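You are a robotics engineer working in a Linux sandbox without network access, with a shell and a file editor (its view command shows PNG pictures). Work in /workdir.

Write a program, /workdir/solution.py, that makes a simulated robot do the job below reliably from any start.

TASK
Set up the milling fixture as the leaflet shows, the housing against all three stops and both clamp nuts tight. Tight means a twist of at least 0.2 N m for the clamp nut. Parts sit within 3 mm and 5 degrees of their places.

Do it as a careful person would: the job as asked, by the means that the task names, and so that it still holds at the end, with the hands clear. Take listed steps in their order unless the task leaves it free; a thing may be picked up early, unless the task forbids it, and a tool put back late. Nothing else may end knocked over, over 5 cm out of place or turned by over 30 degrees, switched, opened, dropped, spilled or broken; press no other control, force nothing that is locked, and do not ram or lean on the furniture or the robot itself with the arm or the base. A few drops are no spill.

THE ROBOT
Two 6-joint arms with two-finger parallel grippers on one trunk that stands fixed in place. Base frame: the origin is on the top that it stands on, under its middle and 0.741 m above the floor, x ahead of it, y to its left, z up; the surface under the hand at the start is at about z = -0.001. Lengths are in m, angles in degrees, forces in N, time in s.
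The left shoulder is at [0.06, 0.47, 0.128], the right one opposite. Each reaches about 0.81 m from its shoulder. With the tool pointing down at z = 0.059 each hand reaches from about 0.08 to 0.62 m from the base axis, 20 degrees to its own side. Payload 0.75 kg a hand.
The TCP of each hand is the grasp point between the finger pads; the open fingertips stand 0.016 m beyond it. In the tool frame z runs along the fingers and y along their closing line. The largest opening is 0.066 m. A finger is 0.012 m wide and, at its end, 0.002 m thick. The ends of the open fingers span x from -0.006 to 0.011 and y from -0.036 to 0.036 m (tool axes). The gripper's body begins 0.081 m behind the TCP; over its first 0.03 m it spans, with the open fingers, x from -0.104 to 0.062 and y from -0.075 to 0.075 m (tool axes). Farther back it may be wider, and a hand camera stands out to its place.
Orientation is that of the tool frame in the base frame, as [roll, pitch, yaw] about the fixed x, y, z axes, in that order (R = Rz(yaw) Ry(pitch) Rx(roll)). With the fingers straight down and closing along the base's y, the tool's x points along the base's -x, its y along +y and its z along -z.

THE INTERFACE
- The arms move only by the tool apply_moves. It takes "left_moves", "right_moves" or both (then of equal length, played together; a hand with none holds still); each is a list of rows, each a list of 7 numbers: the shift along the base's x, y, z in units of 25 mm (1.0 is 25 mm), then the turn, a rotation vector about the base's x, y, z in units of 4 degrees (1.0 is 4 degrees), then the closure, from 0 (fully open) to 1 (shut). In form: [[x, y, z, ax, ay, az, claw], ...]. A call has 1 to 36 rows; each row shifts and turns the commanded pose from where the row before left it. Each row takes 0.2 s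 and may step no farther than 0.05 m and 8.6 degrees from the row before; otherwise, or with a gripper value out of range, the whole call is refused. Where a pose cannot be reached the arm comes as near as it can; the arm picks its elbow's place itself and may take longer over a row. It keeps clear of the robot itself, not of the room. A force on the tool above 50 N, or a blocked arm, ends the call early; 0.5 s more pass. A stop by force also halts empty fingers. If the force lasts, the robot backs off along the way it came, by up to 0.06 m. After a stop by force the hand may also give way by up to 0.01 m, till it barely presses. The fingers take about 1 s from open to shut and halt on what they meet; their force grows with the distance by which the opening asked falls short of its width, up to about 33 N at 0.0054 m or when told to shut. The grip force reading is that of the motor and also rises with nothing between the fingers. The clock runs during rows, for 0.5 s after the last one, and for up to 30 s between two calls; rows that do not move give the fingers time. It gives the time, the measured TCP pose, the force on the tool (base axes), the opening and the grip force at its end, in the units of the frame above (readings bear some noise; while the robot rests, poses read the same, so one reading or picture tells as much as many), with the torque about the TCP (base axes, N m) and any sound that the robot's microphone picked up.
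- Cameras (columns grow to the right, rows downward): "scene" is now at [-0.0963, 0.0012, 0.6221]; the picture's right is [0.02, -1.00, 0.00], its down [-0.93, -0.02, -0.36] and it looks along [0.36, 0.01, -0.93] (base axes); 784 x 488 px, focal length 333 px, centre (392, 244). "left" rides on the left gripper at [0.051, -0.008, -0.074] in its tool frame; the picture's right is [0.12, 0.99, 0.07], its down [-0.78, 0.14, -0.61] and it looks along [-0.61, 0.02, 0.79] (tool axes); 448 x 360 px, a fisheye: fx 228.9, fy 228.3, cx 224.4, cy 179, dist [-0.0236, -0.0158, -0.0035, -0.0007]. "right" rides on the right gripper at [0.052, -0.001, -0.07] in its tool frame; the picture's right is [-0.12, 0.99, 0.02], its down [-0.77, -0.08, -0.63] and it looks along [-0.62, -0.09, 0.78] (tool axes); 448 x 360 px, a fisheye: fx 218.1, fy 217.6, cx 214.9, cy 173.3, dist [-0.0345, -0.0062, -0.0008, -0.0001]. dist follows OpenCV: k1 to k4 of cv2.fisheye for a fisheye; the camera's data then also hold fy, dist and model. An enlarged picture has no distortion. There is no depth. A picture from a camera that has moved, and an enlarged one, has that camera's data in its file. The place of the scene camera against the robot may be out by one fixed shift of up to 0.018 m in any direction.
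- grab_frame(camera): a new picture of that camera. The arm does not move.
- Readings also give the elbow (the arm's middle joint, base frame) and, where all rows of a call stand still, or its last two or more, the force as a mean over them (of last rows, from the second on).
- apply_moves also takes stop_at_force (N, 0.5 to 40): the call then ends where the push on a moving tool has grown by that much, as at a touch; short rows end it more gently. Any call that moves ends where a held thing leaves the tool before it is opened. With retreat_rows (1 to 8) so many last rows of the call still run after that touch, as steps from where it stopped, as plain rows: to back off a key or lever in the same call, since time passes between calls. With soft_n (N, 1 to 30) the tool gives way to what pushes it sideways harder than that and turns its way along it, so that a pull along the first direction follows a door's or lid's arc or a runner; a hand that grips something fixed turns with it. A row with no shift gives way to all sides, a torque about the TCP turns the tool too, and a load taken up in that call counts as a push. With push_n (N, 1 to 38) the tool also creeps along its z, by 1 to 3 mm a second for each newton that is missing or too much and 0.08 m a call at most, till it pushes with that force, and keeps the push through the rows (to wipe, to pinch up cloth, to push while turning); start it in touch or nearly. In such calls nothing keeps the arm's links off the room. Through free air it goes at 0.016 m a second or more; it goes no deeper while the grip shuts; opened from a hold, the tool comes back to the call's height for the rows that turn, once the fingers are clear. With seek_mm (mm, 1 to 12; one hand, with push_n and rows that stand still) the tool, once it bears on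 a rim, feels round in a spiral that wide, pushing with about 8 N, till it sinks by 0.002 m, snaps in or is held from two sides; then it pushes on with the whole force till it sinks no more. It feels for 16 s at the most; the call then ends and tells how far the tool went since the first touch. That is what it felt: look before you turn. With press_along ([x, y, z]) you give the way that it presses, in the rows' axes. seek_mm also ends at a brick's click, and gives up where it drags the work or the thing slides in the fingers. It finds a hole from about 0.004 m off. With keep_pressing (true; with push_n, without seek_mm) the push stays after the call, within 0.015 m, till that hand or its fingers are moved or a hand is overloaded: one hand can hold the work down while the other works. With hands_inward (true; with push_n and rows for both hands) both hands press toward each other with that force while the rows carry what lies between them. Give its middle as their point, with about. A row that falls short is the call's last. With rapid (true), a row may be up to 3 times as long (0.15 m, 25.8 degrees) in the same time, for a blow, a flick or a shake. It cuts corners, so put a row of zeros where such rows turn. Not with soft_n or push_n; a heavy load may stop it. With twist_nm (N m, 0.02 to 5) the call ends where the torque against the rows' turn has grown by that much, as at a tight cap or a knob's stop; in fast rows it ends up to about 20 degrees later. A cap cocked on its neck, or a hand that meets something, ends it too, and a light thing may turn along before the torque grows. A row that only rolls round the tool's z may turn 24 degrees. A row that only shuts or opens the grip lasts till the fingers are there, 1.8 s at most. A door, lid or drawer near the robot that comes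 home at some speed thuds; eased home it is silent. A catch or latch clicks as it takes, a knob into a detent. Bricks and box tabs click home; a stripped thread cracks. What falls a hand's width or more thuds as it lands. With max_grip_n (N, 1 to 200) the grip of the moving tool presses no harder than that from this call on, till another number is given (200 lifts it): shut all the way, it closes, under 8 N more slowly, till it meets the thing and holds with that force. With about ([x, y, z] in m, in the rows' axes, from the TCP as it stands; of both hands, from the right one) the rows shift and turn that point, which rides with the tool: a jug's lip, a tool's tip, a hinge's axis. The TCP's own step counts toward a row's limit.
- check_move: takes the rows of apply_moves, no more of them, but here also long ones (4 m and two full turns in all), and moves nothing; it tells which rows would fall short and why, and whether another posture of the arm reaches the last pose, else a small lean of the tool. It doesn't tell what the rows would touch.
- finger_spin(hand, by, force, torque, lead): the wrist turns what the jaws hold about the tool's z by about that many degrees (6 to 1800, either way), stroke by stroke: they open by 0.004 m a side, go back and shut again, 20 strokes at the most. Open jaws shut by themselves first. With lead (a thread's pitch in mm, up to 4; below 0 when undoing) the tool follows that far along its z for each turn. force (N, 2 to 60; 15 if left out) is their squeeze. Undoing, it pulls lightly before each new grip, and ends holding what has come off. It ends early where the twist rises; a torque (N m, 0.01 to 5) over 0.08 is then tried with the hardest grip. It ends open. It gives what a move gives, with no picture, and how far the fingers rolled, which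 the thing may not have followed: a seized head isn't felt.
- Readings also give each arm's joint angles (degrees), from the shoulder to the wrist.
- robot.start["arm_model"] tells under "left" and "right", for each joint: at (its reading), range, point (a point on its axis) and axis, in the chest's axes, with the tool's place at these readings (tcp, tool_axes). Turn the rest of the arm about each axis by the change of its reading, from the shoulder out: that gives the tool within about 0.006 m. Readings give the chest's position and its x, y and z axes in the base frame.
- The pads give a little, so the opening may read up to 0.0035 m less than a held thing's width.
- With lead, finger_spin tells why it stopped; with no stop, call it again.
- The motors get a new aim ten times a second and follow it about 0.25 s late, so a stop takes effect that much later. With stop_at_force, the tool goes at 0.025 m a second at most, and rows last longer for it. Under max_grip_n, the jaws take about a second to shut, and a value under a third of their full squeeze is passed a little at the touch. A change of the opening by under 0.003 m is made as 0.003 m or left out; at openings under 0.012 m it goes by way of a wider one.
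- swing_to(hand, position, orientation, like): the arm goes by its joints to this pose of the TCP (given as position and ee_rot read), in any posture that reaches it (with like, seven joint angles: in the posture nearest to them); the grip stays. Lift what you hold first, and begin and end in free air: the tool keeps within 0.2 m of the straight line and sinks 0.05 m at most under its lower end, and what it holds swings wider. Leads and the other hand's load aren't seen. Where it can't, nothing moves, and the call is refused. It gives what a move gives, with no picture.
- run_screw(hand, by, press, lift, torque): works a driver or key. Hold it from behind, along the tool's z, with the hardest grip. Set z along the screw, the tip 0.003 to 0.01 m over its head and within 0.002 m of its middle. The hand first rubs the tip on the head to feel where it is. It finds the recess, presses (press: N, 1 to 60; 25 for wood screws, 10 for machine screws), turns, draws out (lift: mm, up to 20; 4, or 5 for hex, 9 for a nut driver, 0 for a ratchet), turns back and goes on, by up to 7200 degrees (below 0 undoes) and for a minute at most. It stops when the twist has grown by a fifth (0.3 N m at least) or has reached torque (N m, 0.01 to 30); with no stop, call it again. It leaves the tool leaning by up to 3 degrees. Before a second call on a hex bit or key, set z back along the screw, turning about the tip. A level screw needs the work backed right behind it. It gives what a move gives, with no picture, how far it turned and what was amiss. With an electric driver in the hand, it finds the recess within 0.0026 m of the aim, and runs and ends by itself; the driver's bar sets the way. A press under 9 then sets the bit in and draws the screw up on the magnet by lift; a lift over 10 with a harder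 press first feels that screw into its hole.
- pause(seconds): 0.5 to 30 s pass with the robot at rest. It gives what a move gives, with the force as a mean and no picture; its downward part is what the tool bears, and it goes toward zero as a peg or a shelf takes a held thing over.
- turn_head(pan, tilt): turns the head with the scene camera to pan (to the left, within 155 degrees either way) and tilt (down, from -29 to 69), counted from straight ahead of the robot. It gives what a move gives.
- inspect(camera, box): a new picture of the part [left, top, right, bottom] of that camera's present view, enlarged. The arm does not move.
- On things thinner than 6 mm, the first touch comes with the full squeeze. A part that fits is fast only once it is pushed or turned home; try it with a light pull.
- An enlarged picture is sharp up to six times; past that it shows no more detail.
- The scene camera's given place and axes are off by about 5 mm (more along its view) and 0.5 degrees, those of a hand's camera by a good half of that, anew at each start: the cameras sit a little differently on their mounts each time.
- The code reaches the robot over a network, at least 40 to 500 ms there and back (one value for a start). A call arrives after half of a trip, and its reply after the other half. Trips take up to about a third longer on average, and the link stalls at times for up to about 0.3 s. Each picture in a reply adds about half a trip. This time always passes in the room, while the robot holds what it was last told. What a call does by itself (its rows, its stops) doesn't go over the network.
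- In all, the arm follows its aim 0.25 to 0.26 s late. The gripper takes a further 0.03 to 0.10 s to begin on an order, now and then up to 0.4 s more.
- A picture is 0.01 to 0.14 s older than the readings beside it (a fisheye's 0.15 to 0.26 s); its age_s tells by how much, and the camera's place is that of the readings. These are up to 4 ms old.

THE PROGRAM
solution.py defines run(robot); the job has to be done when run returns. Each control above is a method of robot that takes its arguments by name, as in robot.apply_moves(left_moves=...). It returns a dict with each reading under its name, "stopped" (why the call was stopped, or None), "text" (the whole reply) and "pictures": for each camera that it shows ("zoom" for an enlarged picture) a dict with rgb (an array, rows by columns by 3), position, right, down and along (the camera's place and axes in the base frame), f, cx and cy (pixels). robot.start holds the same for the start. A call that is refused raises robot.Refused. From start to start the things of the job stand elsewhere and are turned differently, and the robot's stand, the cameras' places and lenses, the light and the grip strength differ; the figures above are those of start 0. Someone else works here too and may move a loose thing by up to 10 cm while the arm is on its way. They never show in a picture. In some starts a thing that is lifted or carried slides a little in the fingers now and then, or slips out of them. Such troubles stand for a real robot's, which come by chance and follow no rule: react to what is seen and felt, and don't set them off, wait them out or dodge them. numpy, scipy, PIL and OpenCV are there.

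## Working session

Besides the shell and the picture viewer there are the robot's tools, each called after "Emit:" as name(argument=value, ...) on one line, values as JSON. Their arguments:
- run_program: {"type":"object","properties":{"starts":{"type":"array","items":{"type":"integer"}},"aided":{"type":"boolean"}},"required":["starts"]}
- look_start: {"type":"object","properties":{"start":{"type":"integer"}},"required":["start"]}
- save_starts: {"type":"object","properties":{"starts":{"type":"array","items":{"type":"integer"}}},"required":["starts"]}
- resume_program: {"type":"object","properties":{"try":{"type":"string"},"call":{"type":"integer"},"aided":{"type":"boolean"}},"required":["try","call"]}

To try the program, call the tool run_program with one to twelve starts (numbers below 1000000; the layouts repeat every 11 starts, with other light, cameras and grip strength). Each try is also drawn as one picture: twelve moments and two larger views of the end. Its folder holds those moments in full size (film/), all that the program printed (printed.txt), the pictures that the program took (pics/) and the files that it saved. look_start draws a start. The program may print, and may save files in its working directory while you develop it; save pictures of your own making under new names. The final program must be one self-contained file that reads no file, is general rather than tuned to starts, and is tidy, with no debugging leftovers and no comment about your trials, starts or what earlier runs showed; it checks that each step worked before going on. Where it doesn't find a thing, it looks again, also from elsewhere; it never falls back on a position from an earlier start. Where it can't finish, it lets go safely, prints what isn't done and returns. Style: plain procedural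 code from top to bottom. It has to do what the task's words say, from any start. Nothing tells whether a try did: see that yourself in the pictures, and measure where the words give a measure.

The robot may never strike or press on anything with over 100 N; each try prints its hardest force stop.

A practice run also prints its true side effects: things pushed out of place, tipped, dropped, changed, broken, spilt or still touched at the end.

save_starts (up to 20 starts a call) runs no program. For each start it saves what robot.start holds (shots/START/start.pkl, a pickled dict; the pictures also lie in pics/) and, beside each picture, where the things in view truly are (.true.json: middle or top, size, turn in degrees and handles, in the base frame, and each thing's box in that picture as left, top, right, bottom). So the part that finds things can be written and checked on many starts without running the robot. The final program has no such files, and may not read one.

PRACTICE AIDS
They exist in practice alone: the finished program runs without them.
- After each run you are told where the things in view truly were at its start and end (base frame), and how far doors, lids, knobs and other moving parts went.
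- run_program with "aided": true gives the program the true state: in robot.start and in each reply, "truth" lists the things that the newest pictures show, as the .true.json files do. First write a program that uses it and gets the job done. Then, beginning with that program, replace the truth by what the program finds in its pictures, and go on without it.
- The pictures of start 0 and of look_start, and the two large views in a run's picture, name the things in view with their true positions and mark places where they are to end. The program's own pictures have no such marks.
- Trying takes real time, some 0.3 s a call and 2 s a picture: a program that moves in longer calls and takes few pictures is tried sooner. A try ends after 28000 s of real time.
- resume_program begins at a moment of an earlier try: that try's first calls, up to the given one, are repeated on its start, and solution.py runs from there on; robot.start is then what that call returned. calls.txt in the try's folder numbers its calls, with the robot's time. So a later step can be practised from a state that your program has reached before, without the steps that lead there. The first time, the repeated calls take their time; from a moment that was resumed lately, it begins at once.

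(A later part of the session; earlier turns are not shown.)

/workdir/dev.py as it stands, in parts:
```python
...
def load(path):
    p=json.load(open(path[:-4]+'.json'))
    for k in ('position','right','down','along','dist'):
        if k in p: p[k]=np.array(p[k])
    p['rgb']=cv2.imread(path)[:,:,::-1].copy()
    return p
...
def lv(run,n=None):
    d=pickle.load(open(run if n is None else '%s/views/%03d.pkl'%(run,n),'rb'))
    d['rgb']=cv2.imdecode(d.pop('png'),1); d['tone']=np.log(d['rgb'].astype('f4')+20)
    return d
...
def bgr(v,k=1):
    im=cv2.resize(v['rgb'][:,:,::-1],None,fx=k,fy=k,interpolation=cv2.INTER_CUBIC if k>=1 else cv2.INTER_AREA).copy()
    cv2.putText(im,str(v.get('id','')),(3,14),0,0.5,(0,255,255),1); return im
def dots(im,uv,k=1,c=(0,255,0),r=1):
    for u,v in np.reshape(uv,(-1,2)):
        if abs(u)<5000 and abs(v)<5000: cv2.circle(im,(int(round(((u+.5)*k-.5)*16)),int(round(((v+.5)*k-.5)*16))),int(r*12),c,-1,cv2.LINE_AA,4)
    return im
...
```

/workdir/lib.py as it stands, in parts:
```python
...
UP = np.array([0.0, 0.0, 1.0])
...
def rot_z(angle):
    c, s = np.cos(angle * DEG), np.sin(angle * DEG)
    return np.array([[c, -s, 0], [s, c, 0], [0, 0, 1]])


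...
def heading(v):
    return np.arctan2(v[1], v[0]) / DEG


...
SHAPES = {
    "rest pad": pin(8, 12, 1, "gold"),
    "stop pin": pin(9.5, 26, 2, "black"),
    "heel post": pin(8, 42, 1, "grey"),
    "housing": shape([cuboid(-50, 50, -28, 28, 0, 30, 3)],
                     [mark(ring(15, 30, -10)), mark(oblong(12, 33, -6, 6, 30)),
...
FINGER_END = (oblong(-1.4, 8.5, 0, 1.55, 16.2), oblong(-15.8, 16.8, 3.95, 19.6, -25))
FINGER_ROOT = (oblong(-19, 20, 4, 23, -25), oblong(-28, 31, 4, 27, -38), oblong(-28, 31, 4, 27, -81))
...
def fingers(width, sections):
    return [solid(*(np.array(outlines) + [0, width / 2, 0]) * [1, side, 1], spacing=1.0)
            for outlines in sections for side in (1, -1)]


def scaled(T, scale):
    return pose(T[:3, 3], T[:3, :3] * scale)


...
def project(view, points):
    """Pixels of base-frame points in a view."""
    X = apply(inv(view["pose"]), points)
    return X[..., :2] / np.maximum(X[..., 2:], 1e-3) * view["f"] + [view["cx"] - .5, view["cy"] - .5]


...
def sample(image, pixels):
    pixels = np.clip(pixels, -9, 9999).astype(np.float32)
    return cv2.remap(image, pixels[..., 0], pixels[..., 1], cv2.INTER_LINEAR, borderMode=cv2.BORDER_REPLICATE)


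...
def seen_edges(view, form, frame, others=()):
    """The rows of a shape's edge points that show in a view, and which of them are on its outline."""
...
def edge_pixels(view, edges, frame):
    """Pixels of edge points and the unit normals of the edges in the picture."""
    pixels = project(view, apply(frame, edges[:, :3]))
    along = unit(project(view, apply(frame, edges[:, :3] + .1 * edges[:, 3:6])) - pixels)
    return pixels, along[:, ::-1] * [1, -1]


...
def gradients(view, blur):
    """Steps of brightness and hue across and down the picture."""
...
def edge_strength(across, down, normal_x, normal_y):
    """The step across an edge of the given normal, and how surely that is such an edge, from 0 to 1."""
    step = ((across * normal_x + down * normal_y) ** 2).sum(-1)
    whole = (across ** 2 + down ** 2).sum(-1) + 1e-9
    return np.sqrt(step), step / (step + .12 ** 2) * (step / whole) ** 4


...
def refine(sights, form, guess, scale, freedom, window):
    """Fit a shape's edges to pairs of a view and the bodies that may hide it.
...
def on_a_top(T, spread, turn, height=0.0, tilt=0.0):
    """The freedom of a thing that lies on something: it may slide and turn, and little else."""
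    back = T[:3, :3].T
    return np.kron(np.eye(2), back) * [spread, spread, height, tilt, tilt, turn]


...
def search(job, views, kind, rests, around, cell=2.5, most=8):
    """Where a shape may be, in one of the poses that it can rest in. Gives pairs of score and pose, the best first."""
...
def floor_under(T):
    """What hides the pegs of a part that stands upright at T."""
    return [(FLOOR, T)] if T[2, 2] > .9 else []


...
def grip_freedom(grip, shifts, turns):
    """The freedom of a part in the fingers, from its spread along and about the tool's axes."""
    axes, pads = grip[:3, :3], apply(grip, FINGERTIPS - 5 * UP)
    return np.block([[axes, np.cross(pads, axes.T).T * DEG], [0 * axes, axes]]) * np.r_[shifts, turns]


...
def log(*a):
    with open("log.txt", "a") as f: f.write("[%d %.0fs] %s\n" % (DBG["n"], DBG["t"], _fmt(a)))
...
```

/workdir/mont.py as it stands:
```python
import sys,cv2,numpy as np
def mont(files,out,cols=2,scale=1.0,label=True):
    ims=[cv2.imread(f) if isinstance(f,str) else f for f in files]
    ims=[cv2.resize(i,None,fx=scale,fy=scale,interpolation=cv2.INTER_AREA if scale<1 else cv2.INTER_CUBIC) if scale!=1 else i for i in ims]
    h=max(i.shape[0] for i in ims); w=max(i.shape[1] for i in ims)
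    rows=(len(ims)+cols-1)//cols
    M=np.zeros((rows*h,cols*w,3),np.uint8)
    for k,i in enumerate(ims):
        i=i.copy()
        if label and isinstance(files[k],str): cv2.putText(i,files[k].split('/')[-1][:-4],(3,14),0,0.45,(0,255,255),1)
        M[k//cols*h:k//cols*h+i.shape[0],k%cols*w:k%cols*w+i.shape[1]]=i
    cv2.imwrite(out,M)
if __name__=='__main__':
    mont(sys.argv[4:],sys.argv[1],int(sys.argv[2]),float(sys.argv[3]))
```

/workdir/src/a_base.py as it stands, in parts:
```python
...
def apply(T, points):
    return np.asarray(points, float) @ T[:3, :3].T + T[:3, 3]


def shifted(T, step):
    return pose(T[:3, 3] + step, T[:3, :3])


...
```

View /workdir/runs/017_start4/film.png

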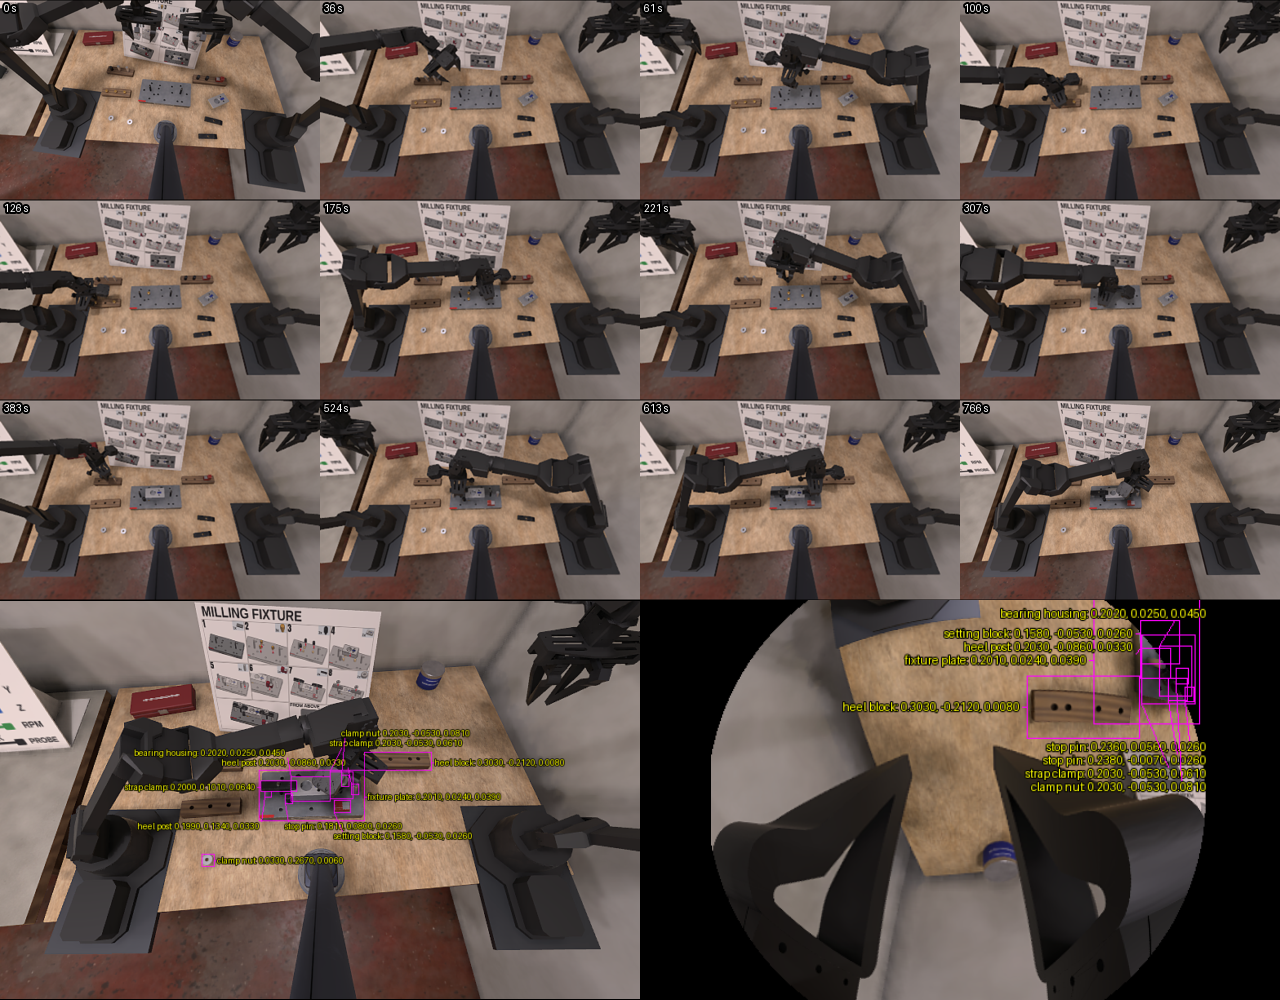

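```bash
cd /workdir && grep -H "MISSED\|STOP\|not settled\|HEARD\|wall\|RESYNC" runs/017_start*/log.txt | sed 's/runs.017_start//;s/.log.txt//' | cut -c1-200; grep -B7 -A3 STOP runs/017_start1/log.txt | cut -c1-200; grep -h "feel" runs/017_start1/log.txt | tail -12
```

```text
0:[8 8s] wall -597.43 0.03 0.95
0:[575 777s] MISSED 1 7.87
0:[587 790s] not settled 9 [0.47 1.13 1.83] [-1.5 -3.6 -0.4]
0:[588 791s] MISSED 2 9.60
1:[8 7s] wall -588.71 0.14 0.71
1:[139 155s] MISSED 1 13.66
1:[349 380s] MISSED 1 13.52
1:[463 502s] MISSED 1 27.12
1:[546 593s] MISSED 1 8.63
1:[554 601s] MISSED 2 10.17
1:[566 612s] MISSED 3 9.25
1:[577 622s] MISSED 4 7.86
1:[585 629s] STOP left stopped in row 3 (left hand): the force on the tool passed its limit at 50 N (the readings are from after the stop); the commanded pose is now the measured one [-0.5  1.8  0.2]
1:[585 629s] MISSED 5 9.08
1:[594 638s] MISSED 6 7.97
2:[8 8s] wall -608.00 0.00 0.00
2:[479 649s] MISSED 1 19.01
2:[522 706s] RESYNC [-0.14  0.97 -3.45 -0.03  2.57 -0.15]
3:[8 8s] wall -683.38 0.19 0.75
3:[238 312s] MISSED 1 12.83
3:[247 323s] MISSED 2 11.25
3:[422 549s] MISSED 1 12.92
3:[586 764s] MISSED 1 9.00
3:[587 765s] STOP right stopped in row 4 (right hand): the force on the tool passed its limit at 50 N (the readings are from after the stop); the commanded pose is now the measured one [-0.1  1.8 -2.1
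3:[598 775s] MISSED 2 8.44
4:[8 7s] wall -603.69 0.09 1.12
4:[166 178s] MISSED 1 12.11
4:[243 262s] MISSED 1 11.87
4:[398 431s] MISSED 1 11.77
4:[407 440s] MISSED 2 11.59
4:[555 606s] not settled 9 [ 0.93 -2.05  4.04] [-1.   4.1 -1.6]
4:[556 608s] MISSED 1 7.01
4:[565 616s] MISSED 2 7.63
4:[575 624s] MISSED 3 7.45
4:[580 629s] RESYNC [ 0.03 -1.47  3.57 -0.17 -2.45  0.12]
5:[8 7s] wall -619.44 -0.03 0.62
5:[202 250s] not settled 9 [-0.49 -0.64 -0.93] [-1.8  4.7 -0.9]
[575 620s]    . feel [-0.58  0.49  7.87] 0.52 [-0.5  2.4 -0.2]
[576 621s]    . feel [-0.58  0.42  7.87] 3.52 [-0.2  3.5  4.3]
[577 622s]    . feel [-0.46  0.51  7.86] 6.49 [-1.8  7.5  4.2]
[577 622s] MISSED 4 7.86
[579 624s] held 0.56 [-0.31  0.02 -0.04 -0.01 -0.07 -0.  ] loose 0.61 [-0.51  0.1   0.78 -0.01 -3.9   0.  ] TRUE[-1.7  3.7  1.7] tilt 0/0.2 
[580 624s] plate 0.74 [-0.44  0.22 -0.24] -0.02 z -0.83
[584 628s]    . settled 4 [-0.58  0.04] 0.98 tilt [ 0.12 -0.11  0.32]
[585 629s] STOP left stopped in row 3 (left hand): the force on the tool passed its limit at 50 N (the readings are from after the stop); the commanded pose is now the measured one [-0.5  1.8  0.2]
[585 629s]    . feel [-0.36 -0.92  9.08] 3.30 [-0.5  1.8  0.2]
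[585 629s] MISSED 5 9.08
[587 632s] held 0.37 [ 0.33 -0.08  0.04  0.    0.02  0.  ] loose 0.56 [ 2.23 -0.04  0.09 -0.01 -8.09  0.  ] TRUE[-2.1  4.1  0.9] tilt 6/1.3 SLID
[545 592s]    . feel [-0.56  0.92  8.63] 4.90 [-1.6  7.3  3.3]
[546 593s]    . feel [-0.55  0.96  8.63] 7.89 [ 0.1  2.9 11.6]
[553 600s]    . feel [ 0.62 -2.17 10.17] 4.52 [-0.7  5.8  3.1]
[554 601s]    . feel [ 0.62 -2.17 10.17] 7.52 [-0.1  1.7  9.1]
[565 611s]    . feel [-0.65  0.39  9.36] 2.41 [-0.8  3.3 -0.5]
[566 612s]    . feel [-0.55  0.45  9.25] 5.30 [ 0.8 -5.1 10.5]
[575 620s]    . feel [-0.58  0.49  7.87] 0.52 [-0.5  2.4 -0.2]
[576 621s]    . feel [-0.58  0.42  7.87] 3.52 [-0.2  3.5  4.3]
[577 622s]    . feel [-0.46  0.51  7.86] 6.49 [-1.8  7.5  4.2]
[585 629s]    . feel [-0.36 -0.92  9.08] 3.30 [-0.5  1.8  0.2]
[593 637s]    . feel [-0.48  0.63  7.94] 1.26 [-0.9  4.1  2.7]
[594 638s]    . feel [-0.57  0.64  7.97] 4.27 [0.3 0.8 6.3]
```

```bash
cd /workdir && for s in 0 1 2 3 4; do grep -A6 -m1 "\. press" runs/017_start$s/log.txt | cut -c1-150 | grep -v checkp; done; python3 - <<'EOF'
import re,glob
for f in sorted(glob.glob('/workdir/runs/017_start*/log.txt')):
    out=[]
    for l in open(f):
        m=re.search(r'\] plan (\w+)',l)
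        if m: out.append('\n   '+m.group(1)[:4] if len([o for o in out if o.strip()[:1].isalpha()])%3==0 else ' | '+m.group(1)[:4])
        m=re.search(r'\] held.*TRUE\[(.*)\] tilt (\S+)',l)
        if m: out.append('%s(%s)%s'%(m.group(1).split()[2],m.group(2),'!'*('SLID' in l)))
    print(f[-9:-8],*out)
EOF
```

```text
[313 428s]    . press [-2.06  1.61 12.04 -0.8  -0.28  0.47] [-4.7 -6.3 -0.3]
[314 430s]    . press [-2.98  1.85 12.63 -1.08 -0.99  0.51] [ -5.5 -15.7   3.7]
[315 431s]    . press [-4.02  2.55 12.43 -1.08 -0.98  0.51] [ -7.7 -17.2   3.1]
[317 433s]    . let go [0.6  3.24 6.19]
[320 437s] look housing 0.73 [-0.26 -1.06 -0.54] -0.34 TRUE[ 2.4 -0.1  0.9] tilt 0/0.0
[320 437s] placed housing [-2.5   1.72 -0.54]
[312 342s]    . press [-1.62  1.08 12.74 -0.31 -0.11  0.01] [-2.4 -5.7 -3.2]
[313 343s]    . press [-2.31  1.49 13.62 -0.76 -1.15 -0.02] [ -5.6 -18.3   1.3]
[314 345s]    . press [-2.69  1.65 13.8  -0.84 -1.4   0.43] [ -6.  -20.1   2.2]
[316 346s]    . let go [1.98 2.41 8.66]
[319 350s] look housing 0.66 [ 0.06 -1.19 -0.05] -0.43 TRUE[-2.4  3.8  0.8] tilt 0/0.0
[319 350s] placed housing [-1.    1.02 -0.05]
[302 415s]    . press [-2.09  1.14 10.67 -0.02  0.1   0.15] [-1.7 -6.4 -2.5]
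[303 416s]    . press [-2.74  1.43 11.38 -0.3  -1.01  0.43] [ -4.1 -19.2   3.5]
[304 418s]    . press [-2.91  1.41 11.46 -0.59 -1.01  0.42] [ -5.6 -18.3   5.4]
[306 421s]    . let go [0.66 2.36 7.3 ]
[309 424s] look housing 0.67 [-1.07 -2.25 -0.1 ] -0.10 TRUE[ 1.6 -1.3 -0.8] tilt 0/0.0
[309 424s] placed housing [-0.28 -0.3  -0.1 ]
[327 428s]    . press [-1.45  1.12 11.18 -0.16 -0.04  0.31] [-3.7 -7.6  1.7]
[328 430s]    . press [-2.6   1.47 11.64 -0.33 -0.84  0.2 ] [ -3.9 -18.5   8. ]
[329 432s]    . press [-2.99  1.56 11.82 -0.62 -0.96  0.19] [ -5.6 -19.2   8.1]
[331 434s]    . let go [0.66 1.68 2.7 ]
[334 437s] look housing 0.75 [ 0.35 -1.01  0.23] 0.11 TRUE[-2.2 -1.2 -2.2] tilt 0/0.0
[334 437s] placed housing [-1.44  1.16  0.23]
[328 357s]    . press [-1.93  0.83 10.74 -0.66 -0.5   0.54] [-2.9 -6.9  3. ]
[329 359s]    . press [-2.24  1.31 10.82 -1.04 -1.71  0.67] [ -7.  -21.8   5.7]
[330 360s]    . press [-2.49  1.52 10.83 -1.04 -1.81  0.67] [ -7.3 -23.1   5.9]
[332 362s]    . let go [-0.    2.22  3.63]
[335 364s] look housing 0.70 [-0.35 -0.61 -0.06] -0.54 TRUE[-2.9  0.1 -0.8] tilt 0/0.0
[335 364s] placed housing [-1.41  0.69 -0.06]
0 
   rest 0.6(0/0.4) -0.(0/0.2) 0.7(1/0.5)  | rest 0.7(0/0.2) 0.2(0/0.3) 0.6(1/0.6)  | rest 0.(0/0.3) 0.3(0/0.1) -0.3(0/0.4)  | stop 0.2(0/0.0) 0.8(1/0.7) 1.2(1/0.7)  | stop 0.2(0/0.4) -2.(1/0.6)! 1.4(0/0.1)  | stop -0.3(0/0.2) -1.8(1/0.9) -2.1(1/0.6)!  | hous 0.1(0/0.5) 0.5(1/0.5) 0.4(0/0.2)  | heel -0.3(0/0.3) -0.3(0/0.4) 0.(0/0.4)  | heel 0.(1/0.5) -0.4(0/0.3) 0.5(0/0.3)  | sett -0.5(0/0.2) 0.(0/0.4) 0.3(0/0.4)  | stra 1.(0/0.1) 0.4(0/0.3) 0.7(0/0.4)!  | stra 0.6(0/0.1) 0.6(0/0.1) 0.6(0/0.3)  | nut 0.4(0/0.2)! 4.(16/0.3) 3.3(16/0.2)  | nut 0.2(0/0.0) 0.(0/0.1) 0.5(0/0.1) -0.4(0/1.0) 1.(9/0.3)!
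1 
   rest 0.8(0/0.1)! -1.2(0/0.4) -0.9(0/0.2)  | rest 0.9(0/0.2)! 0.3(4/0.1) -0.4(4/0.2) 0.8(3/0.4)  | rest 1.1(0/0.3) 0.6(0/0.2) 0.3(0/0.5)  | stop 0.9(0/0.2) 1.(0/0.4) 0.5(0/0.1)  | stop 1.(0/0.0) 1.(0/0.2) 1.1(0/0.2)  | stop 1.1(0/0.1) 1.4(1/0.6) 1.2(0/0.1)  | hous 0.8(0/0.5) 1.1(0/0.1) 0.5(1/0.5)  | heel 0.4(0/0.2) 1.4(0/0.1) 0.7(1/0.2) 1.(1/0.6)  | heel 0.6(0/0.2) 0.3(0/0.1) 0.4(0/0.2)  | sett 0.9(0/0.1) 1.(0/0.5) 1.2(1/0.3)  | stra 1.7(0/0.2) 1.7(0/0.1) 1.5(0/0.2) 1.5(0/0.6)  | stra 1.6(0/0.3) 1.8(0/0.3) 1.4(0/0.1)  | nut 0.5(0/0.1) 0.1(0/0.0) 0.6(0/0.2) 0.1(0/0.3) 0.4(5/0.1)! 0.6(7/0.3)! 1.7(0/0.2) 0.9(6/1.3)!
2 
   rest -0.6(0/0.4) -0.7(0/0.3) -1.2(1/0.6)  | rest -0.9(0/0.2) -1.1(0/0.1) -1.6(0/0.8)  | rest -0.7(0/0.2) -0.7(0/0.2) -0.9(0/0.5)  | stop -0.2(0/0.1) -0.5(0/0.2)! -2.(4/0.6)  | stop -0.1(0/0.2) -0.2(0/0.2) -0.3(1/0.5)  | stop 0.2(0/0.5) -0.9(1/0.2) -0.3(0/0.5)  | hous -0.6(0/0.4) -0.4(0/0.6) -0.5(1/1.0)  | heel -0.7(1/0.3) -0.8(0/0.0) -0.8(1/0.8)  | heel -1.2(0/0.2) -1.1(0/0.2) -1.(0/0.8)  | sett -0.6(0/0.2) -0.7(1/0.6) -0.6(0/0.3)  | stra -0.8(0/0.3) -0.3(1/0.3) 0.2(0/0.2)  | stra -0.5(0/0.3) -0.5(0/0.3) 0.1(0/0.2) 0.1(1/0.5)  | nut -0.1(0/0.5) -0.3(0/0.2) -0.8(1/0.2)!
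3 
   rest -1.7(0/0.1) -2.(0/0.1) -2.8(0/0.5)  | rest -1.5(0/0.1) -1.7(0/0.4) -1.8(0/0.6)  | rest -1.4(0/0.2) -2.9(0/0.2) -2.2(0/0.3)  | stop -0.8(0/0.2) -2.1(0/0.1)! 0.1(0/0.2)  | stop -0.8(0/0.1) -1.6(0/0.3) -1.5(0/0.2) -1.7(1/1.4)! -0.6(1/0.3)  | stop -0.8(0/0.3) -1.6(0/0.1) -1.3(1/1.1)  | hous -1.4(0/0.5) -1.2(1/0.0) -1.2(1/0.1)  | heel -2.2(0/0.1) -3.2(0/0.0)! 1.5(4/0.5)  | heel -2.2(0/0.1) -4.4(0/0.5)! -1.5(0/0.1)  | sett -1.5(0/0.1) -1.9(1/0.4) -2.(0/0.5) -1.4(1/0.6)  | stra -0.8(0/0.5)! -0.2(1/0.2) -0.4(1/0.1)  | stra -0.8(0/0.3) -1.7(1/0.6) -1.5(0/0.2)  | nut -1.9(0/0.3) -2.2(0/0.2) -2.(0/0.4)  | nut -1.4(0/0.4) -2.(1/0.5) -1.7(0/0.1) -2.7(0/1.0)! -1.4(3/0.1)
4 
   rest -1.2(0/0.2) -2.1(1/0.5) -1.7(0/0.1)  | rest -1.1(0/0.5) -1.7(0/0.1) -0.9(0/0.2)  | rest -1.1(0/0.1) -1.5(0/0.3) -1.8(0/0.1) -1.3(0/0.3)  | stop -0.6(0/0.3)! -0.2(1/0.4) -0.3(0/0.5)  | stop -0.6(0/0.2) -0.9(1/0.6) -1.(0/0.0) -0.7(0/0.6)  | stop -0.5(0/0.2) -1.1(0/0.3) -0.4(0/0.3)  | hous -1.(0/0.1) -0.7(1/0.8) -1.4(1/0.3)  | heel -1.(0/0.2) -0.6(0/0.0) -1.(0/0.5)  | heel -0.8(0/0.1) -1.4(0/0.5) -1.5(0/0.0) -0.8(2/0.2) -0.9(3/0.6)  | sett -0.5(0/0.1) -1.(0/0.2) -1.5(1/0.2)  | stra -0.4(0/0.1) -0.3(0/0.2) 0.1(0/0.4)  | stra -0.4(0/0.3) -0.8(0/0.3) -1.1(0/0.3)  | nut -0.8(0/0.3) -1.5(0/0.3) -1.2(0/0.3) -2.4(1/0.3) -2.2(0/0.6) -3.1(0/0.6)!
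5 
   rest -0.4(0/0.2) -1.(0/0.2) -1.6(0/0.2)  | rest -0.4(0/0.5) -1.2(0/0.2) -0.9(0/0.4)  | rest -0.1(0/0.0) -1.2(0/0.4) -0.9(0/0.3)  | stop 0.2(0/0.3) -0.6(0/0.1) -0.7(1/0.5)  | stop -0.3(0/0.4) 0.(0/0.4) -0.1(0/0.3)!
```

```bash
cd /workdir && cat > t16.py <<'EOF'
from dev import *
from lib import *
import re
def held_views(run):
    out=[];kind=None
    for l in open(run+'/log.txt'):
        m=re.search(r'\] plan ([a-z ]+) \[.* lean (\S+)',l)
        if m: kind=m.group(1);lean=float(m.group(2));out.append((kind,lean,[]))
        m=re.match(r'\[(\d+) .*\] held',l)
        if m: out[-1][2].append((int(m.group(1)),l))
    return [o for o in out if o[2]]
if __name__=='__main__':
    ims=[]
    for st,idx in((5,4),(0,4),(0,5),(0,12),(1,0),(1,1),(3,7),(3,8)):
        run='runs/017_start%d'%st;k,lean,L=held_views(run)[idx]
        for n,l in L[:3]: ims.append(bgr(lv(run,n),.58));print(st,l[:170].strip())
    mont(ims,'v/a.png',6)
EOF
python3 t16.py
```

```text
5 [225 282s] held 0.46 [-0.03 -0.15 -0.    0.01 -0.12  0.  ] loose 0.52 [-0.96 -0.06  2.06  0.01  0.01  0.  ] TRUE[ 3.9  1.9 -0.3] tilt 0/0.4
5 [230 290s] held 0.47 [ 0.04 -0.03  0.   -0.02 -0.07  0.  ] loose 0.54 [-0.21 -0.01  1.09 -0.01 -0.3   0.  ] TRUE[1.3 2.  0. ] tilt 0/0.4
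5 [233 293s] held 0.45 [ 0.02 -0.03  0.    0.01 -0.04 -0.  ] loose 0.55 [-10.03   0.04  12.48  -0.01  19.94  -0.  ] TRUE[ 2.1  1.9 -0.1] tilt 0/0.3 SLID
0 [219 300s] held 0.57 [ 0.07  0.03  0.01  0.02  0.02 -0.  ] loose 0.52 [-1.55  0.05  1.91  0.    3.95  0.  ] TRUE[ 2.4 -0.7  0.2] tilt 0/0.4
0 [224 309s] held 0.49 [ 0.34 -0.09  0.03  0.02  0.08 -0.  ] loose 0.64 [-0.79  0.09  3.61 -0.03  0.11 -0.  ] TRUE[ 3.2 -0.3 -2. ] tilt 1/0.6 SLID
0 [227 312s] held 0.58 [ 0.03  0.03 -0.   -0.03  0.09 -0.  ] loose 0.62 [ 0.3  -0.02 -0.42 -0.01  0.43 -0.  ] TRUE[1.6 0.5 1.4] tilt 0/0.1
0 [257 349s] held 0.62 [ 0.05  0.08  0.   -0.01 -0.01 -0.  ] loose 0.61 [-0.02  0.01  1.27  0.01  0.03 -0.  ] TRUE[ 2.5 -0.5 -0.3] tilt 0/0.2
0 [262 358s] held 0.48 [ 0.02 -0.09  0.    0.04 -0.01  0.  ] loose 0.41 [ -0.94  -0.25   4.04  -0.01 -19.99   0.  ] TRUE[ 3.  -0.8 -1.8] tilt 1/0.9
0 [265 361s] held 0.51 [ 0.01 -0.01  0.    0.02 -0.04  0.  ] loose 0.66 [-0.76  0.01  2.84 -0.   -0.37 -0.  ] TRUE[ 2.7  0.  -2.1] tilt 1/0.6 SLID
0 [522 698s] held 0.46 [-0.25  0.08 -0.02  0.01  0.02  0.  ] loose 0.54 [  0.13   0.2    2.23   0.   -15.96  -0.  ] TRUE[ 3.5 -0.5  0.4] tilt 0/0.2 SLID
0 [527 709s] held 0.55 [-0.04  0.06  0.01  0.    0.02  0.  ] loose 0.60 [-0.96  0.16  1.23 -0.    0.01  0.  ] TRUE[ 2.5 -1.5  4. ] tilt 16/0.3
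0 [529 711s] held 0.57 [-0.03  0.03  0.01  0.    0.02 -0.  ] loose 0.61 [-0.98  0.11  1.33 -0.    0.02  0.  ] TRUE[ 2.1 -2.   3.3] tilt 16/0.2
1 [84 100s] held 0.60 [ 0.06 -0.08 -0.   -0.    0.02 -0.  ] loose 0.68 [ 0.98 -0.06 -1.49  0.   -0.12 -0.  ] TRUE[-0.4  3.5  0.8] tilt 0/0.1 SLID
1 [89 108s] held 0.55 [0.15 0.   0.02 0.01 0.13 0.  ] loose 0.57 [ 0.   -0.04  1.3  -0.01 -4.07  0.  ] TRUE[-1.8  3.1 -1.2] tilt 0/0.4
1 [92 110s] held 0.62 [-0.01 -0.02  0.02  0.01  0.15  0.  ] loose 0.64 [-0.2  -0.    0.25  0.01  0.44  0.  ] TRUE[-1.3  3.1 -0.9] tilt 0/0.2
1 [123 138s] held 0.58 [ 0.2  -0.02  0.01 -0.01  0.03 -0.  ] loose 0.66 [-0.12 -0.04 -0.58  0.    3.94  0.  ] TRUE[-0.7  3.7  0.9] tilt 0/0.2 SLID
1 [128 146s] held 0.64 [-0.05  0.    0.   -0.01 -0.13 -0.  ] loose 0.70 [-0.71  0.06  1.51 -0.01 -0.55  0.  ] TRUE[-2.   2.7  0.3] tilt 4/0.1
1 [131 148s] held 0.65 [-0.01 -0.02  0.01 -0.01 -0.15  0.  ] loose 0.64 [ 0.99 -0.01 -0.09 -0.   -3.87  0.  ] TRUE[-1.8  3.5 -0.4] tilt 4/0.2
3 [347 452s] held 0.73 [-0.06  0.11 -0.01 -0.05  0.05  0.  ] loose 0.73 [ 0.09  0.13 -0.26 -0.04 -0.04  0.  ] TRUE[-3.5 -2.5 -2.2] tilt 0/0.1
3 [352 461s] held 0.36 [ 0.02  0.03  0.   -0.03  0.07  0.  ] loose 0.60 [-3.59  0.02  6.23 -0.04  4.03 -0.  ] TRUE[-1.4 -1.4 -3.2] tilt 0/0.0 SLID
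3 [355 463s] held 0.56 [ 0.04 -0.    0.   -0.03  0.05  0.  ] loose 0.58 [ 0.96 -0.03 -1.14  0.04 -0.14 -0.  ] TRUE[-0.2 -4.8  1.5] tilt 4/0.5
3 [375 487s] held 0.69 [-0.13  0.12 -0.01 -0.02 -0.08 -0.  ] loose 0.71 [-0.59  0.1   0.67  0.01  0.21 -0.  ] TRUE[-3.9 -2.4 -2.2] tilt 0/0.1
3 [380 496s] held 0.54 [ 0.33  0.1   0.05 -0.05  0.39  0.  ] loose 0.74 [-0.35  0.01  2.56 -0.04  0.36 -0.  ] TRUE[-3.  -0.7 -4.4] tilt 0/0.5 SLID
3 [383 499s] held 0.76 [ 0.04 -0.03  0.   -0.01  0.05 -0.  ] loose 0.76 [ 0.11 -0.02 -0.11 -0.01  0.03 -0.  ] TRUE[-3.7 -2.1 -1.5] tilt 0/0.1
```

View /workdir/v/a.png

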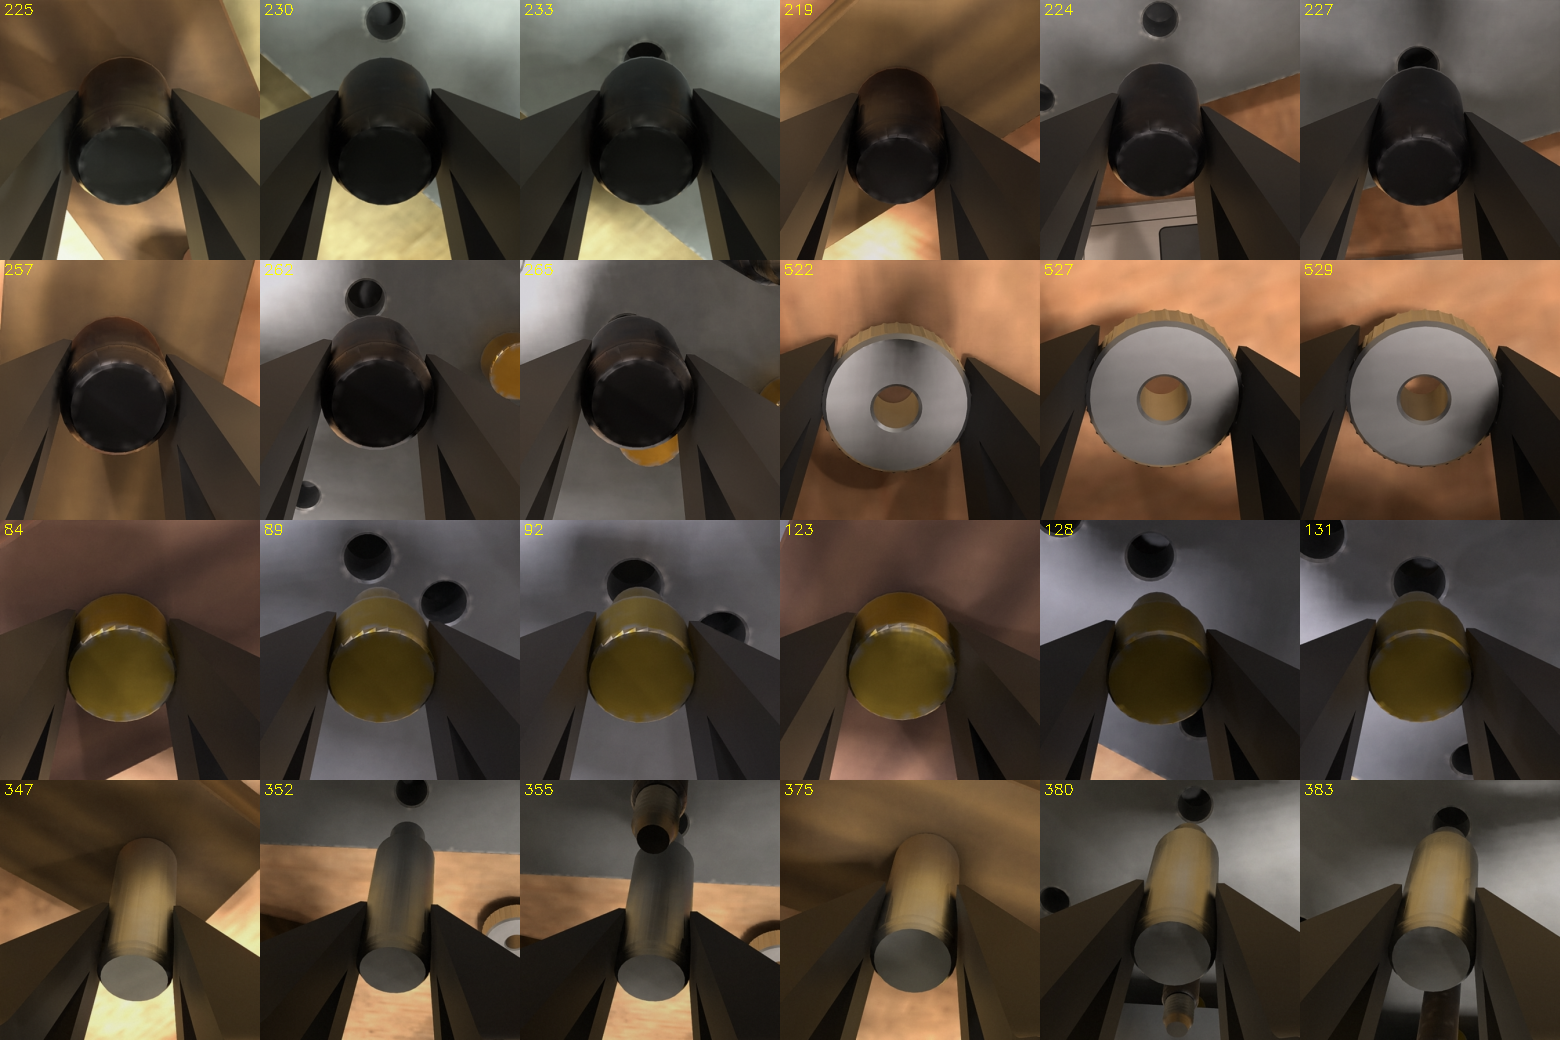

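```bash
cd /workdir && cat > t17.py <<'EOF'
from t16 import *
import sys
def cases(runs):
    for run in runs:
        for i,(k,lean,L) in enumerate(held_views(run)):
            V=[lv(run,n) for n,l in L[:3]];r=V[0];s=r['job']['scale']
            T=r['held']['pose'];c=inv(r['tool'])@T;T=shifted(T,-r['tool'][:3,1]*apply(c,SHAPES[k]['middle']*[0,0,0]+[0,0,SHAPES[k]['grip_height']+5])[1])
            for v in V: v['T']=v['pose']@inv(r['pose'])@T;v['others']=[(fingers(v['width'],[FINGER_END,FINGER_ROOT]),v['tool'])]
            r['others']+=floor_under(T)
            yield run,i,k,lean,s,V,[l for n,l in L]
def draw(v,k,T,s,z=1,c=(0,255,0),im=None):
    e,o=seen_edges(v,SHAPES[k],scaled(T,s),v['others'])
    if im is None: im=bgr(v,z);im=(255*(im/255.)**.55).astype('u1')
    return dots(im,project(v,apply(scaled(T,s),e[:,:3])),z,c,1.6)
if __name__=='__main__':
    ims=[]
    for run,i,k,lean,s,V,L in cases(['runs/017_start%d'%i for i in(1,4)]):
        if i in (0,3,8,12):
            v=V[1];T,sc=refine([(v,v['others'])],SHAPES[k],v['T'],s,grip_freedom(inv(v['T'])@v['tool'],(.5,.4,.01),(.01,.01,0)),1.2)
            ims.append(draw(v,k,T,s,1.4)[70:560,130:500])
    mont(ims,'v/a.png',4)
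EOF
python3 t17.py
```

```text
(no output)
```

View /workdir/v/a.png

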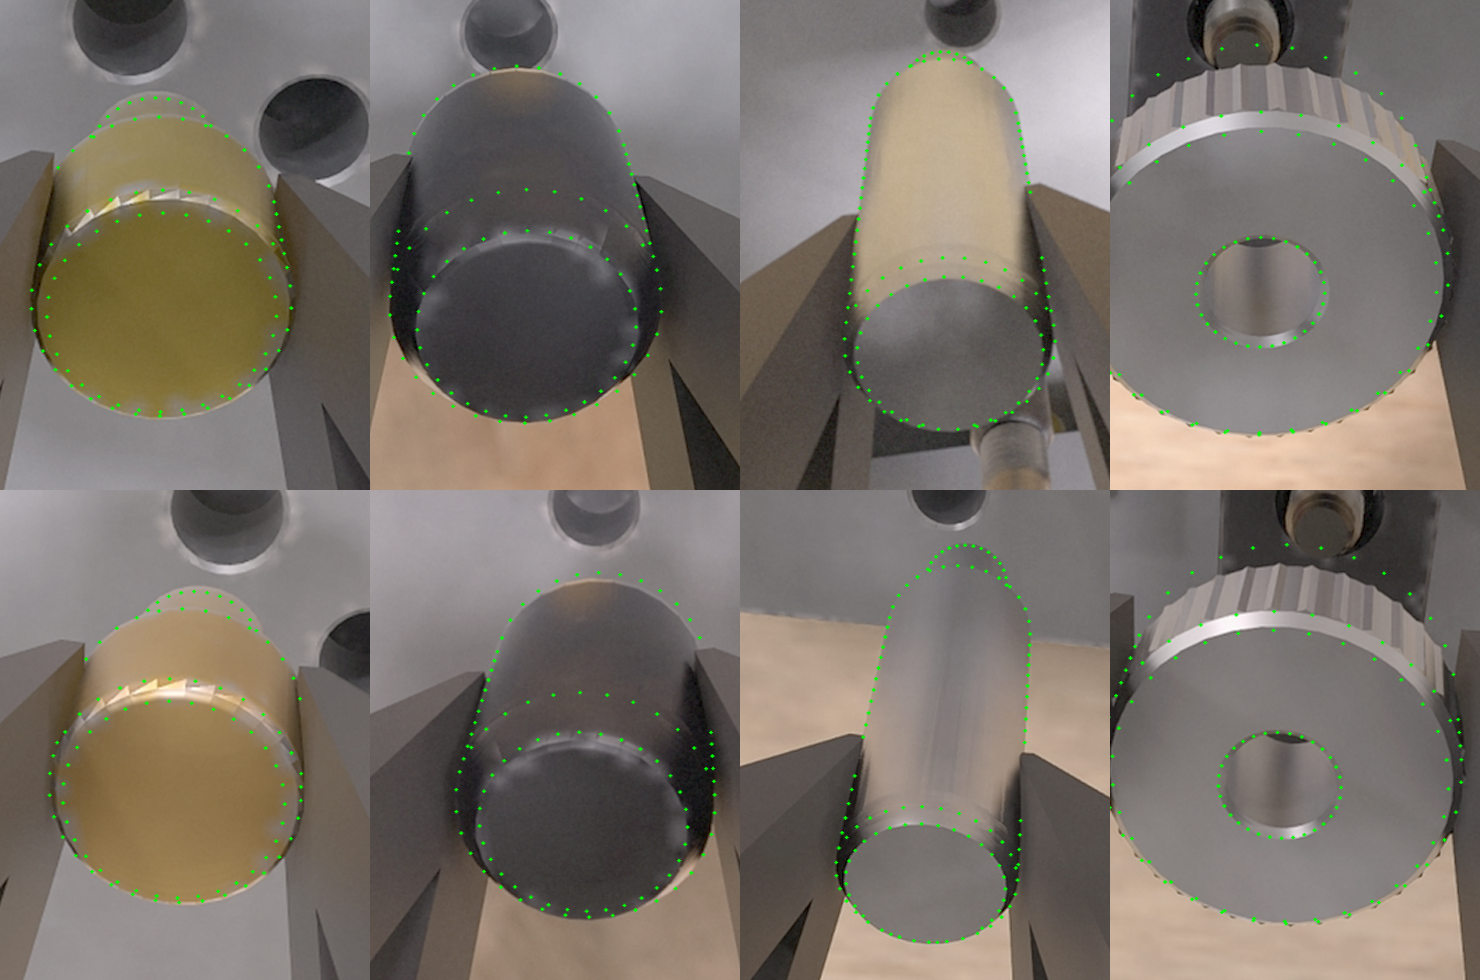

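```bash
cd /workdir && cat > t18.py <<'EOF'
from t17 import *
def looks(run):
    for l in open(run+'/log.txt'):
        m=re.match(r'\[(\d+) .*\] look ([a-z ]+) (\d\S+)',l)
        if m: yield int(m.group(1)),m.group(2),float(m.group(3))
if __name__=='__main__':
  ims=[]
  for st in range(5):
    run='runs/017_start%d'%st
    for n,k,sc in list(looks(run)):
        if k=='nut' and len(ims)<8: ims.append(bgr(lv(run,n),.8))
  for st in (0,3):
    ims.append(cv2.resize(cv2.imread(sorted(glob.glob('runs/017_start%d/film/*'%st))[-1])[130:270,330:470],(358,358),interpolation=cv2.INTER_CUBIC))
  mont(ims,'v/a.png',5)
EOF
python3 t18.py; ls runs/009_start0/views | head -20; ls v | head -40
```

```text
005.pkl
006.pkl
007.pkl
008.pkl
009.pkl
010.pkl
011.pkl
012.pkl
016.pkl
019.pkl
022.pkl
025.pkl
030.pkl
033.pkl
036.pkl
039.pkl
043.pkl
a.png
all0.png
all1.png
b.png
```

View /workdir/v/a.png

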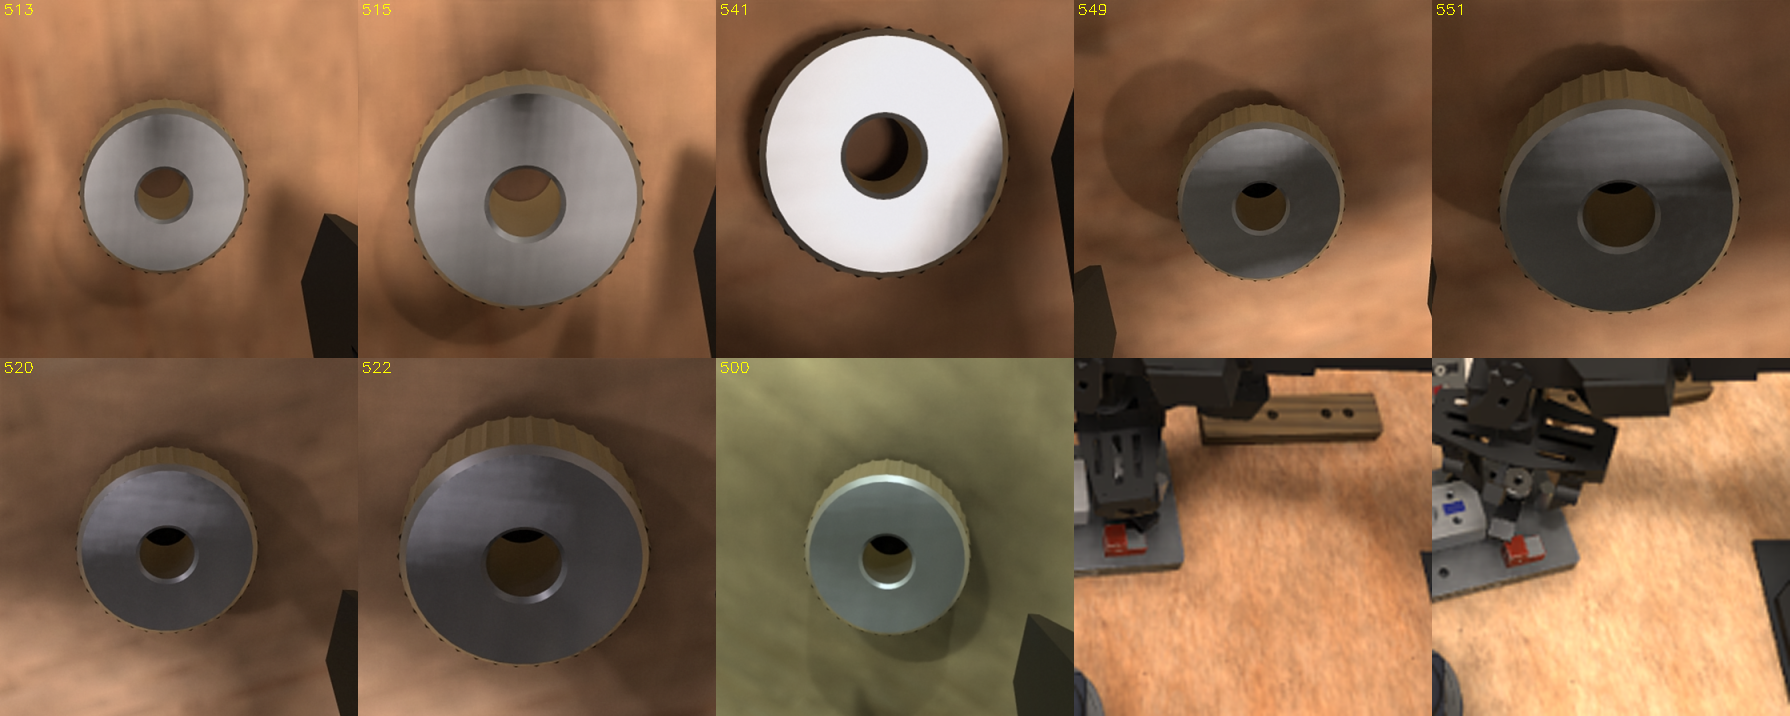

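```bash
cd /workdir && python3 - <<'EOF'
import json
print({(t['name'],t.get('tilt')) for s in range(20) for t in json.load(open(f'/workdir/shots/{s}/pics/000_scene.true.json'))['things']})
EOF
cat > t19.py <<'EOF'
from t18 import *
import lib
K=sys.argv[1];runs=['runs/017_start%d'%i for i in range(6)]
D=[]
for run,i,k,lean,s,V,L in cases(runs):
    if k==K:
        for v in (V[:2] if run[-1] in '245' else V[:1]): D.append((v,v['T'],s))
for run in runs:
    seen=set()
    for n,k,sc in looks(run):
        if k==K and sc>.45:
            v=lv(run,n);s=v['job']['scale'];T=min((t['pose'] for t in v['job']['things'] if t['kind']==K),key=lambda T:norm(project(v,T[:3,3])-224))
            v['others']=[(fingers(v['width'],[FINGER_END,FINGER_ROOT]),v['tool'])]+floor_under(T)
            D.append((v,T,s))
D=[(v,refine([(v,v['others'])],SHAPES[K],T,s,on_a_top(T,2,0),2)[0],s) for v,T,s in D];print(len(D))
# evidence map over (r,z): mean edge strength of ring points, by sector
R={'nut':(3,15.5,-.5,16.5),'rest pad':(2.5,9,-14,13.5),'stop pin':(5,10.5,-1,27.5),'heel post':(5,9,38,43.5)}[K]
r=np.arange(R[0],R[1],.1);ims=[]
for z,name in eval(sys.argv[2]):
    acc={}
    for v,T,s in D:
        eye=apply(inv(T),v['pose'][:3,3]);a0=heading(eye)
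        for sec,angs in(('near',(-30,-15,0,15,30)),('side',(-100,-90,-80,80,90,100)),('far',(150,165,180,195,210))):
            for a in angs:
                d=rot_z(a0+a);P=d[:,0]*r[:,None]+UP*z
                px,nm=edge_pixels(v,np.c_[P,0*P+d[:,1]],scaled(T,s))
                st,_=edge_strength(*(sample(g,px[None]) for g in gradients(v,1.0)),nm[None,:,:1],nm[None,:,1:]);st=st[0]/(st[0]+.2)
                acc.setdefault(sec,[]).append(st*(_[0]>.2))
    for sec,A in acc.items():
        m=np.mean(A,0);pk=[i for i in range(1,len(r)-1) if m[i]==m[max(0,i-3):i+4].max() and m[i]>.15]
        print(name,z,sec,' '.join('%.1f(%.2f)'%(r[i],m[i]) for i in pk))
EOF
python3 t19.py nut "[(15,'top'),(0,'bottom'),(4,'knurl')]"; python3 t19.py "rest pad" "[(12,'top'),(0,'bottom'),(-12,'tip')]";  python3 t19.py "stop pin" "[(26,'top'),(0,'bottom')]"; python3 t19.py "heel post" "[(42,'top'),(0,'bottom')]"
```

```text
{('leaflet', 0), ('heel block', 0), ('stop block', 0), ('strap clamp', 0), ('stop pin', 0), ('test indicator case', 0), ('clamp nut', 0), ('fixture plate', 0), ('rest pad', 0), ('setting block', 0), ('heel post', 0), ('bearing housing', 0)}
25
top 15 near 4.7(0.72) 13.3(0.47) 14.4(0.52)
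top 15 side 4.2(0.45) 13.2(0.48)
top 15 far 3.9(0.66) 4.8(0.44) 13.2(0.57)
bottom 0 near 8.6(0.17) 12.1(0.25)
bottom 0 side 13.5(0.15) 14.5(0.27)
bottom 0 far 3.3(0.15) 4.4(0.58)
knurl 4 near 10.1(0.21) 11.1(0.15) 13.6(0.48)
knurl 4 side 13.4(0.19) 14.8(0.33)
knurl 4 far 8.2(0.16) 8.7(0.17)
81
top 12 near 7.1(0.43) 7.7(0.41) 8.4(0.59)
top 12 side 6.9(0.24) 8.0(0.62)
top 12 far 7.6(0.58)
bottom 0 near 2.6(0.33) 7.9(0.62)
bottom 0 side 6.1(0.16) 7.0(0.19) 8.1(0.44)
bottom 0 far 
tip -12 near 3.9(0.25)
tip -12 side 
tip -12 far 2.7(0.17)
75
top 26 near 6.9(0.33) 7.6(0.41)
top 26 side 7.6(0.51) 9.0(0.43)
top 26 far 6.4(0.16) 7.5(0.64)
bottom 0 near 9.4(0.62)
bottom 0 side 9.7(0.26)
bottom 0 far 
43
top 42 near 6.9(0.58)
top 42 side 7.0(0.62) 7.9(0.50)
top 42 far 7.1(0.64)
bottom 0 near 7.9(0.44)
bottom 0 side 8.1(0.36)
bottom 0 far 
```

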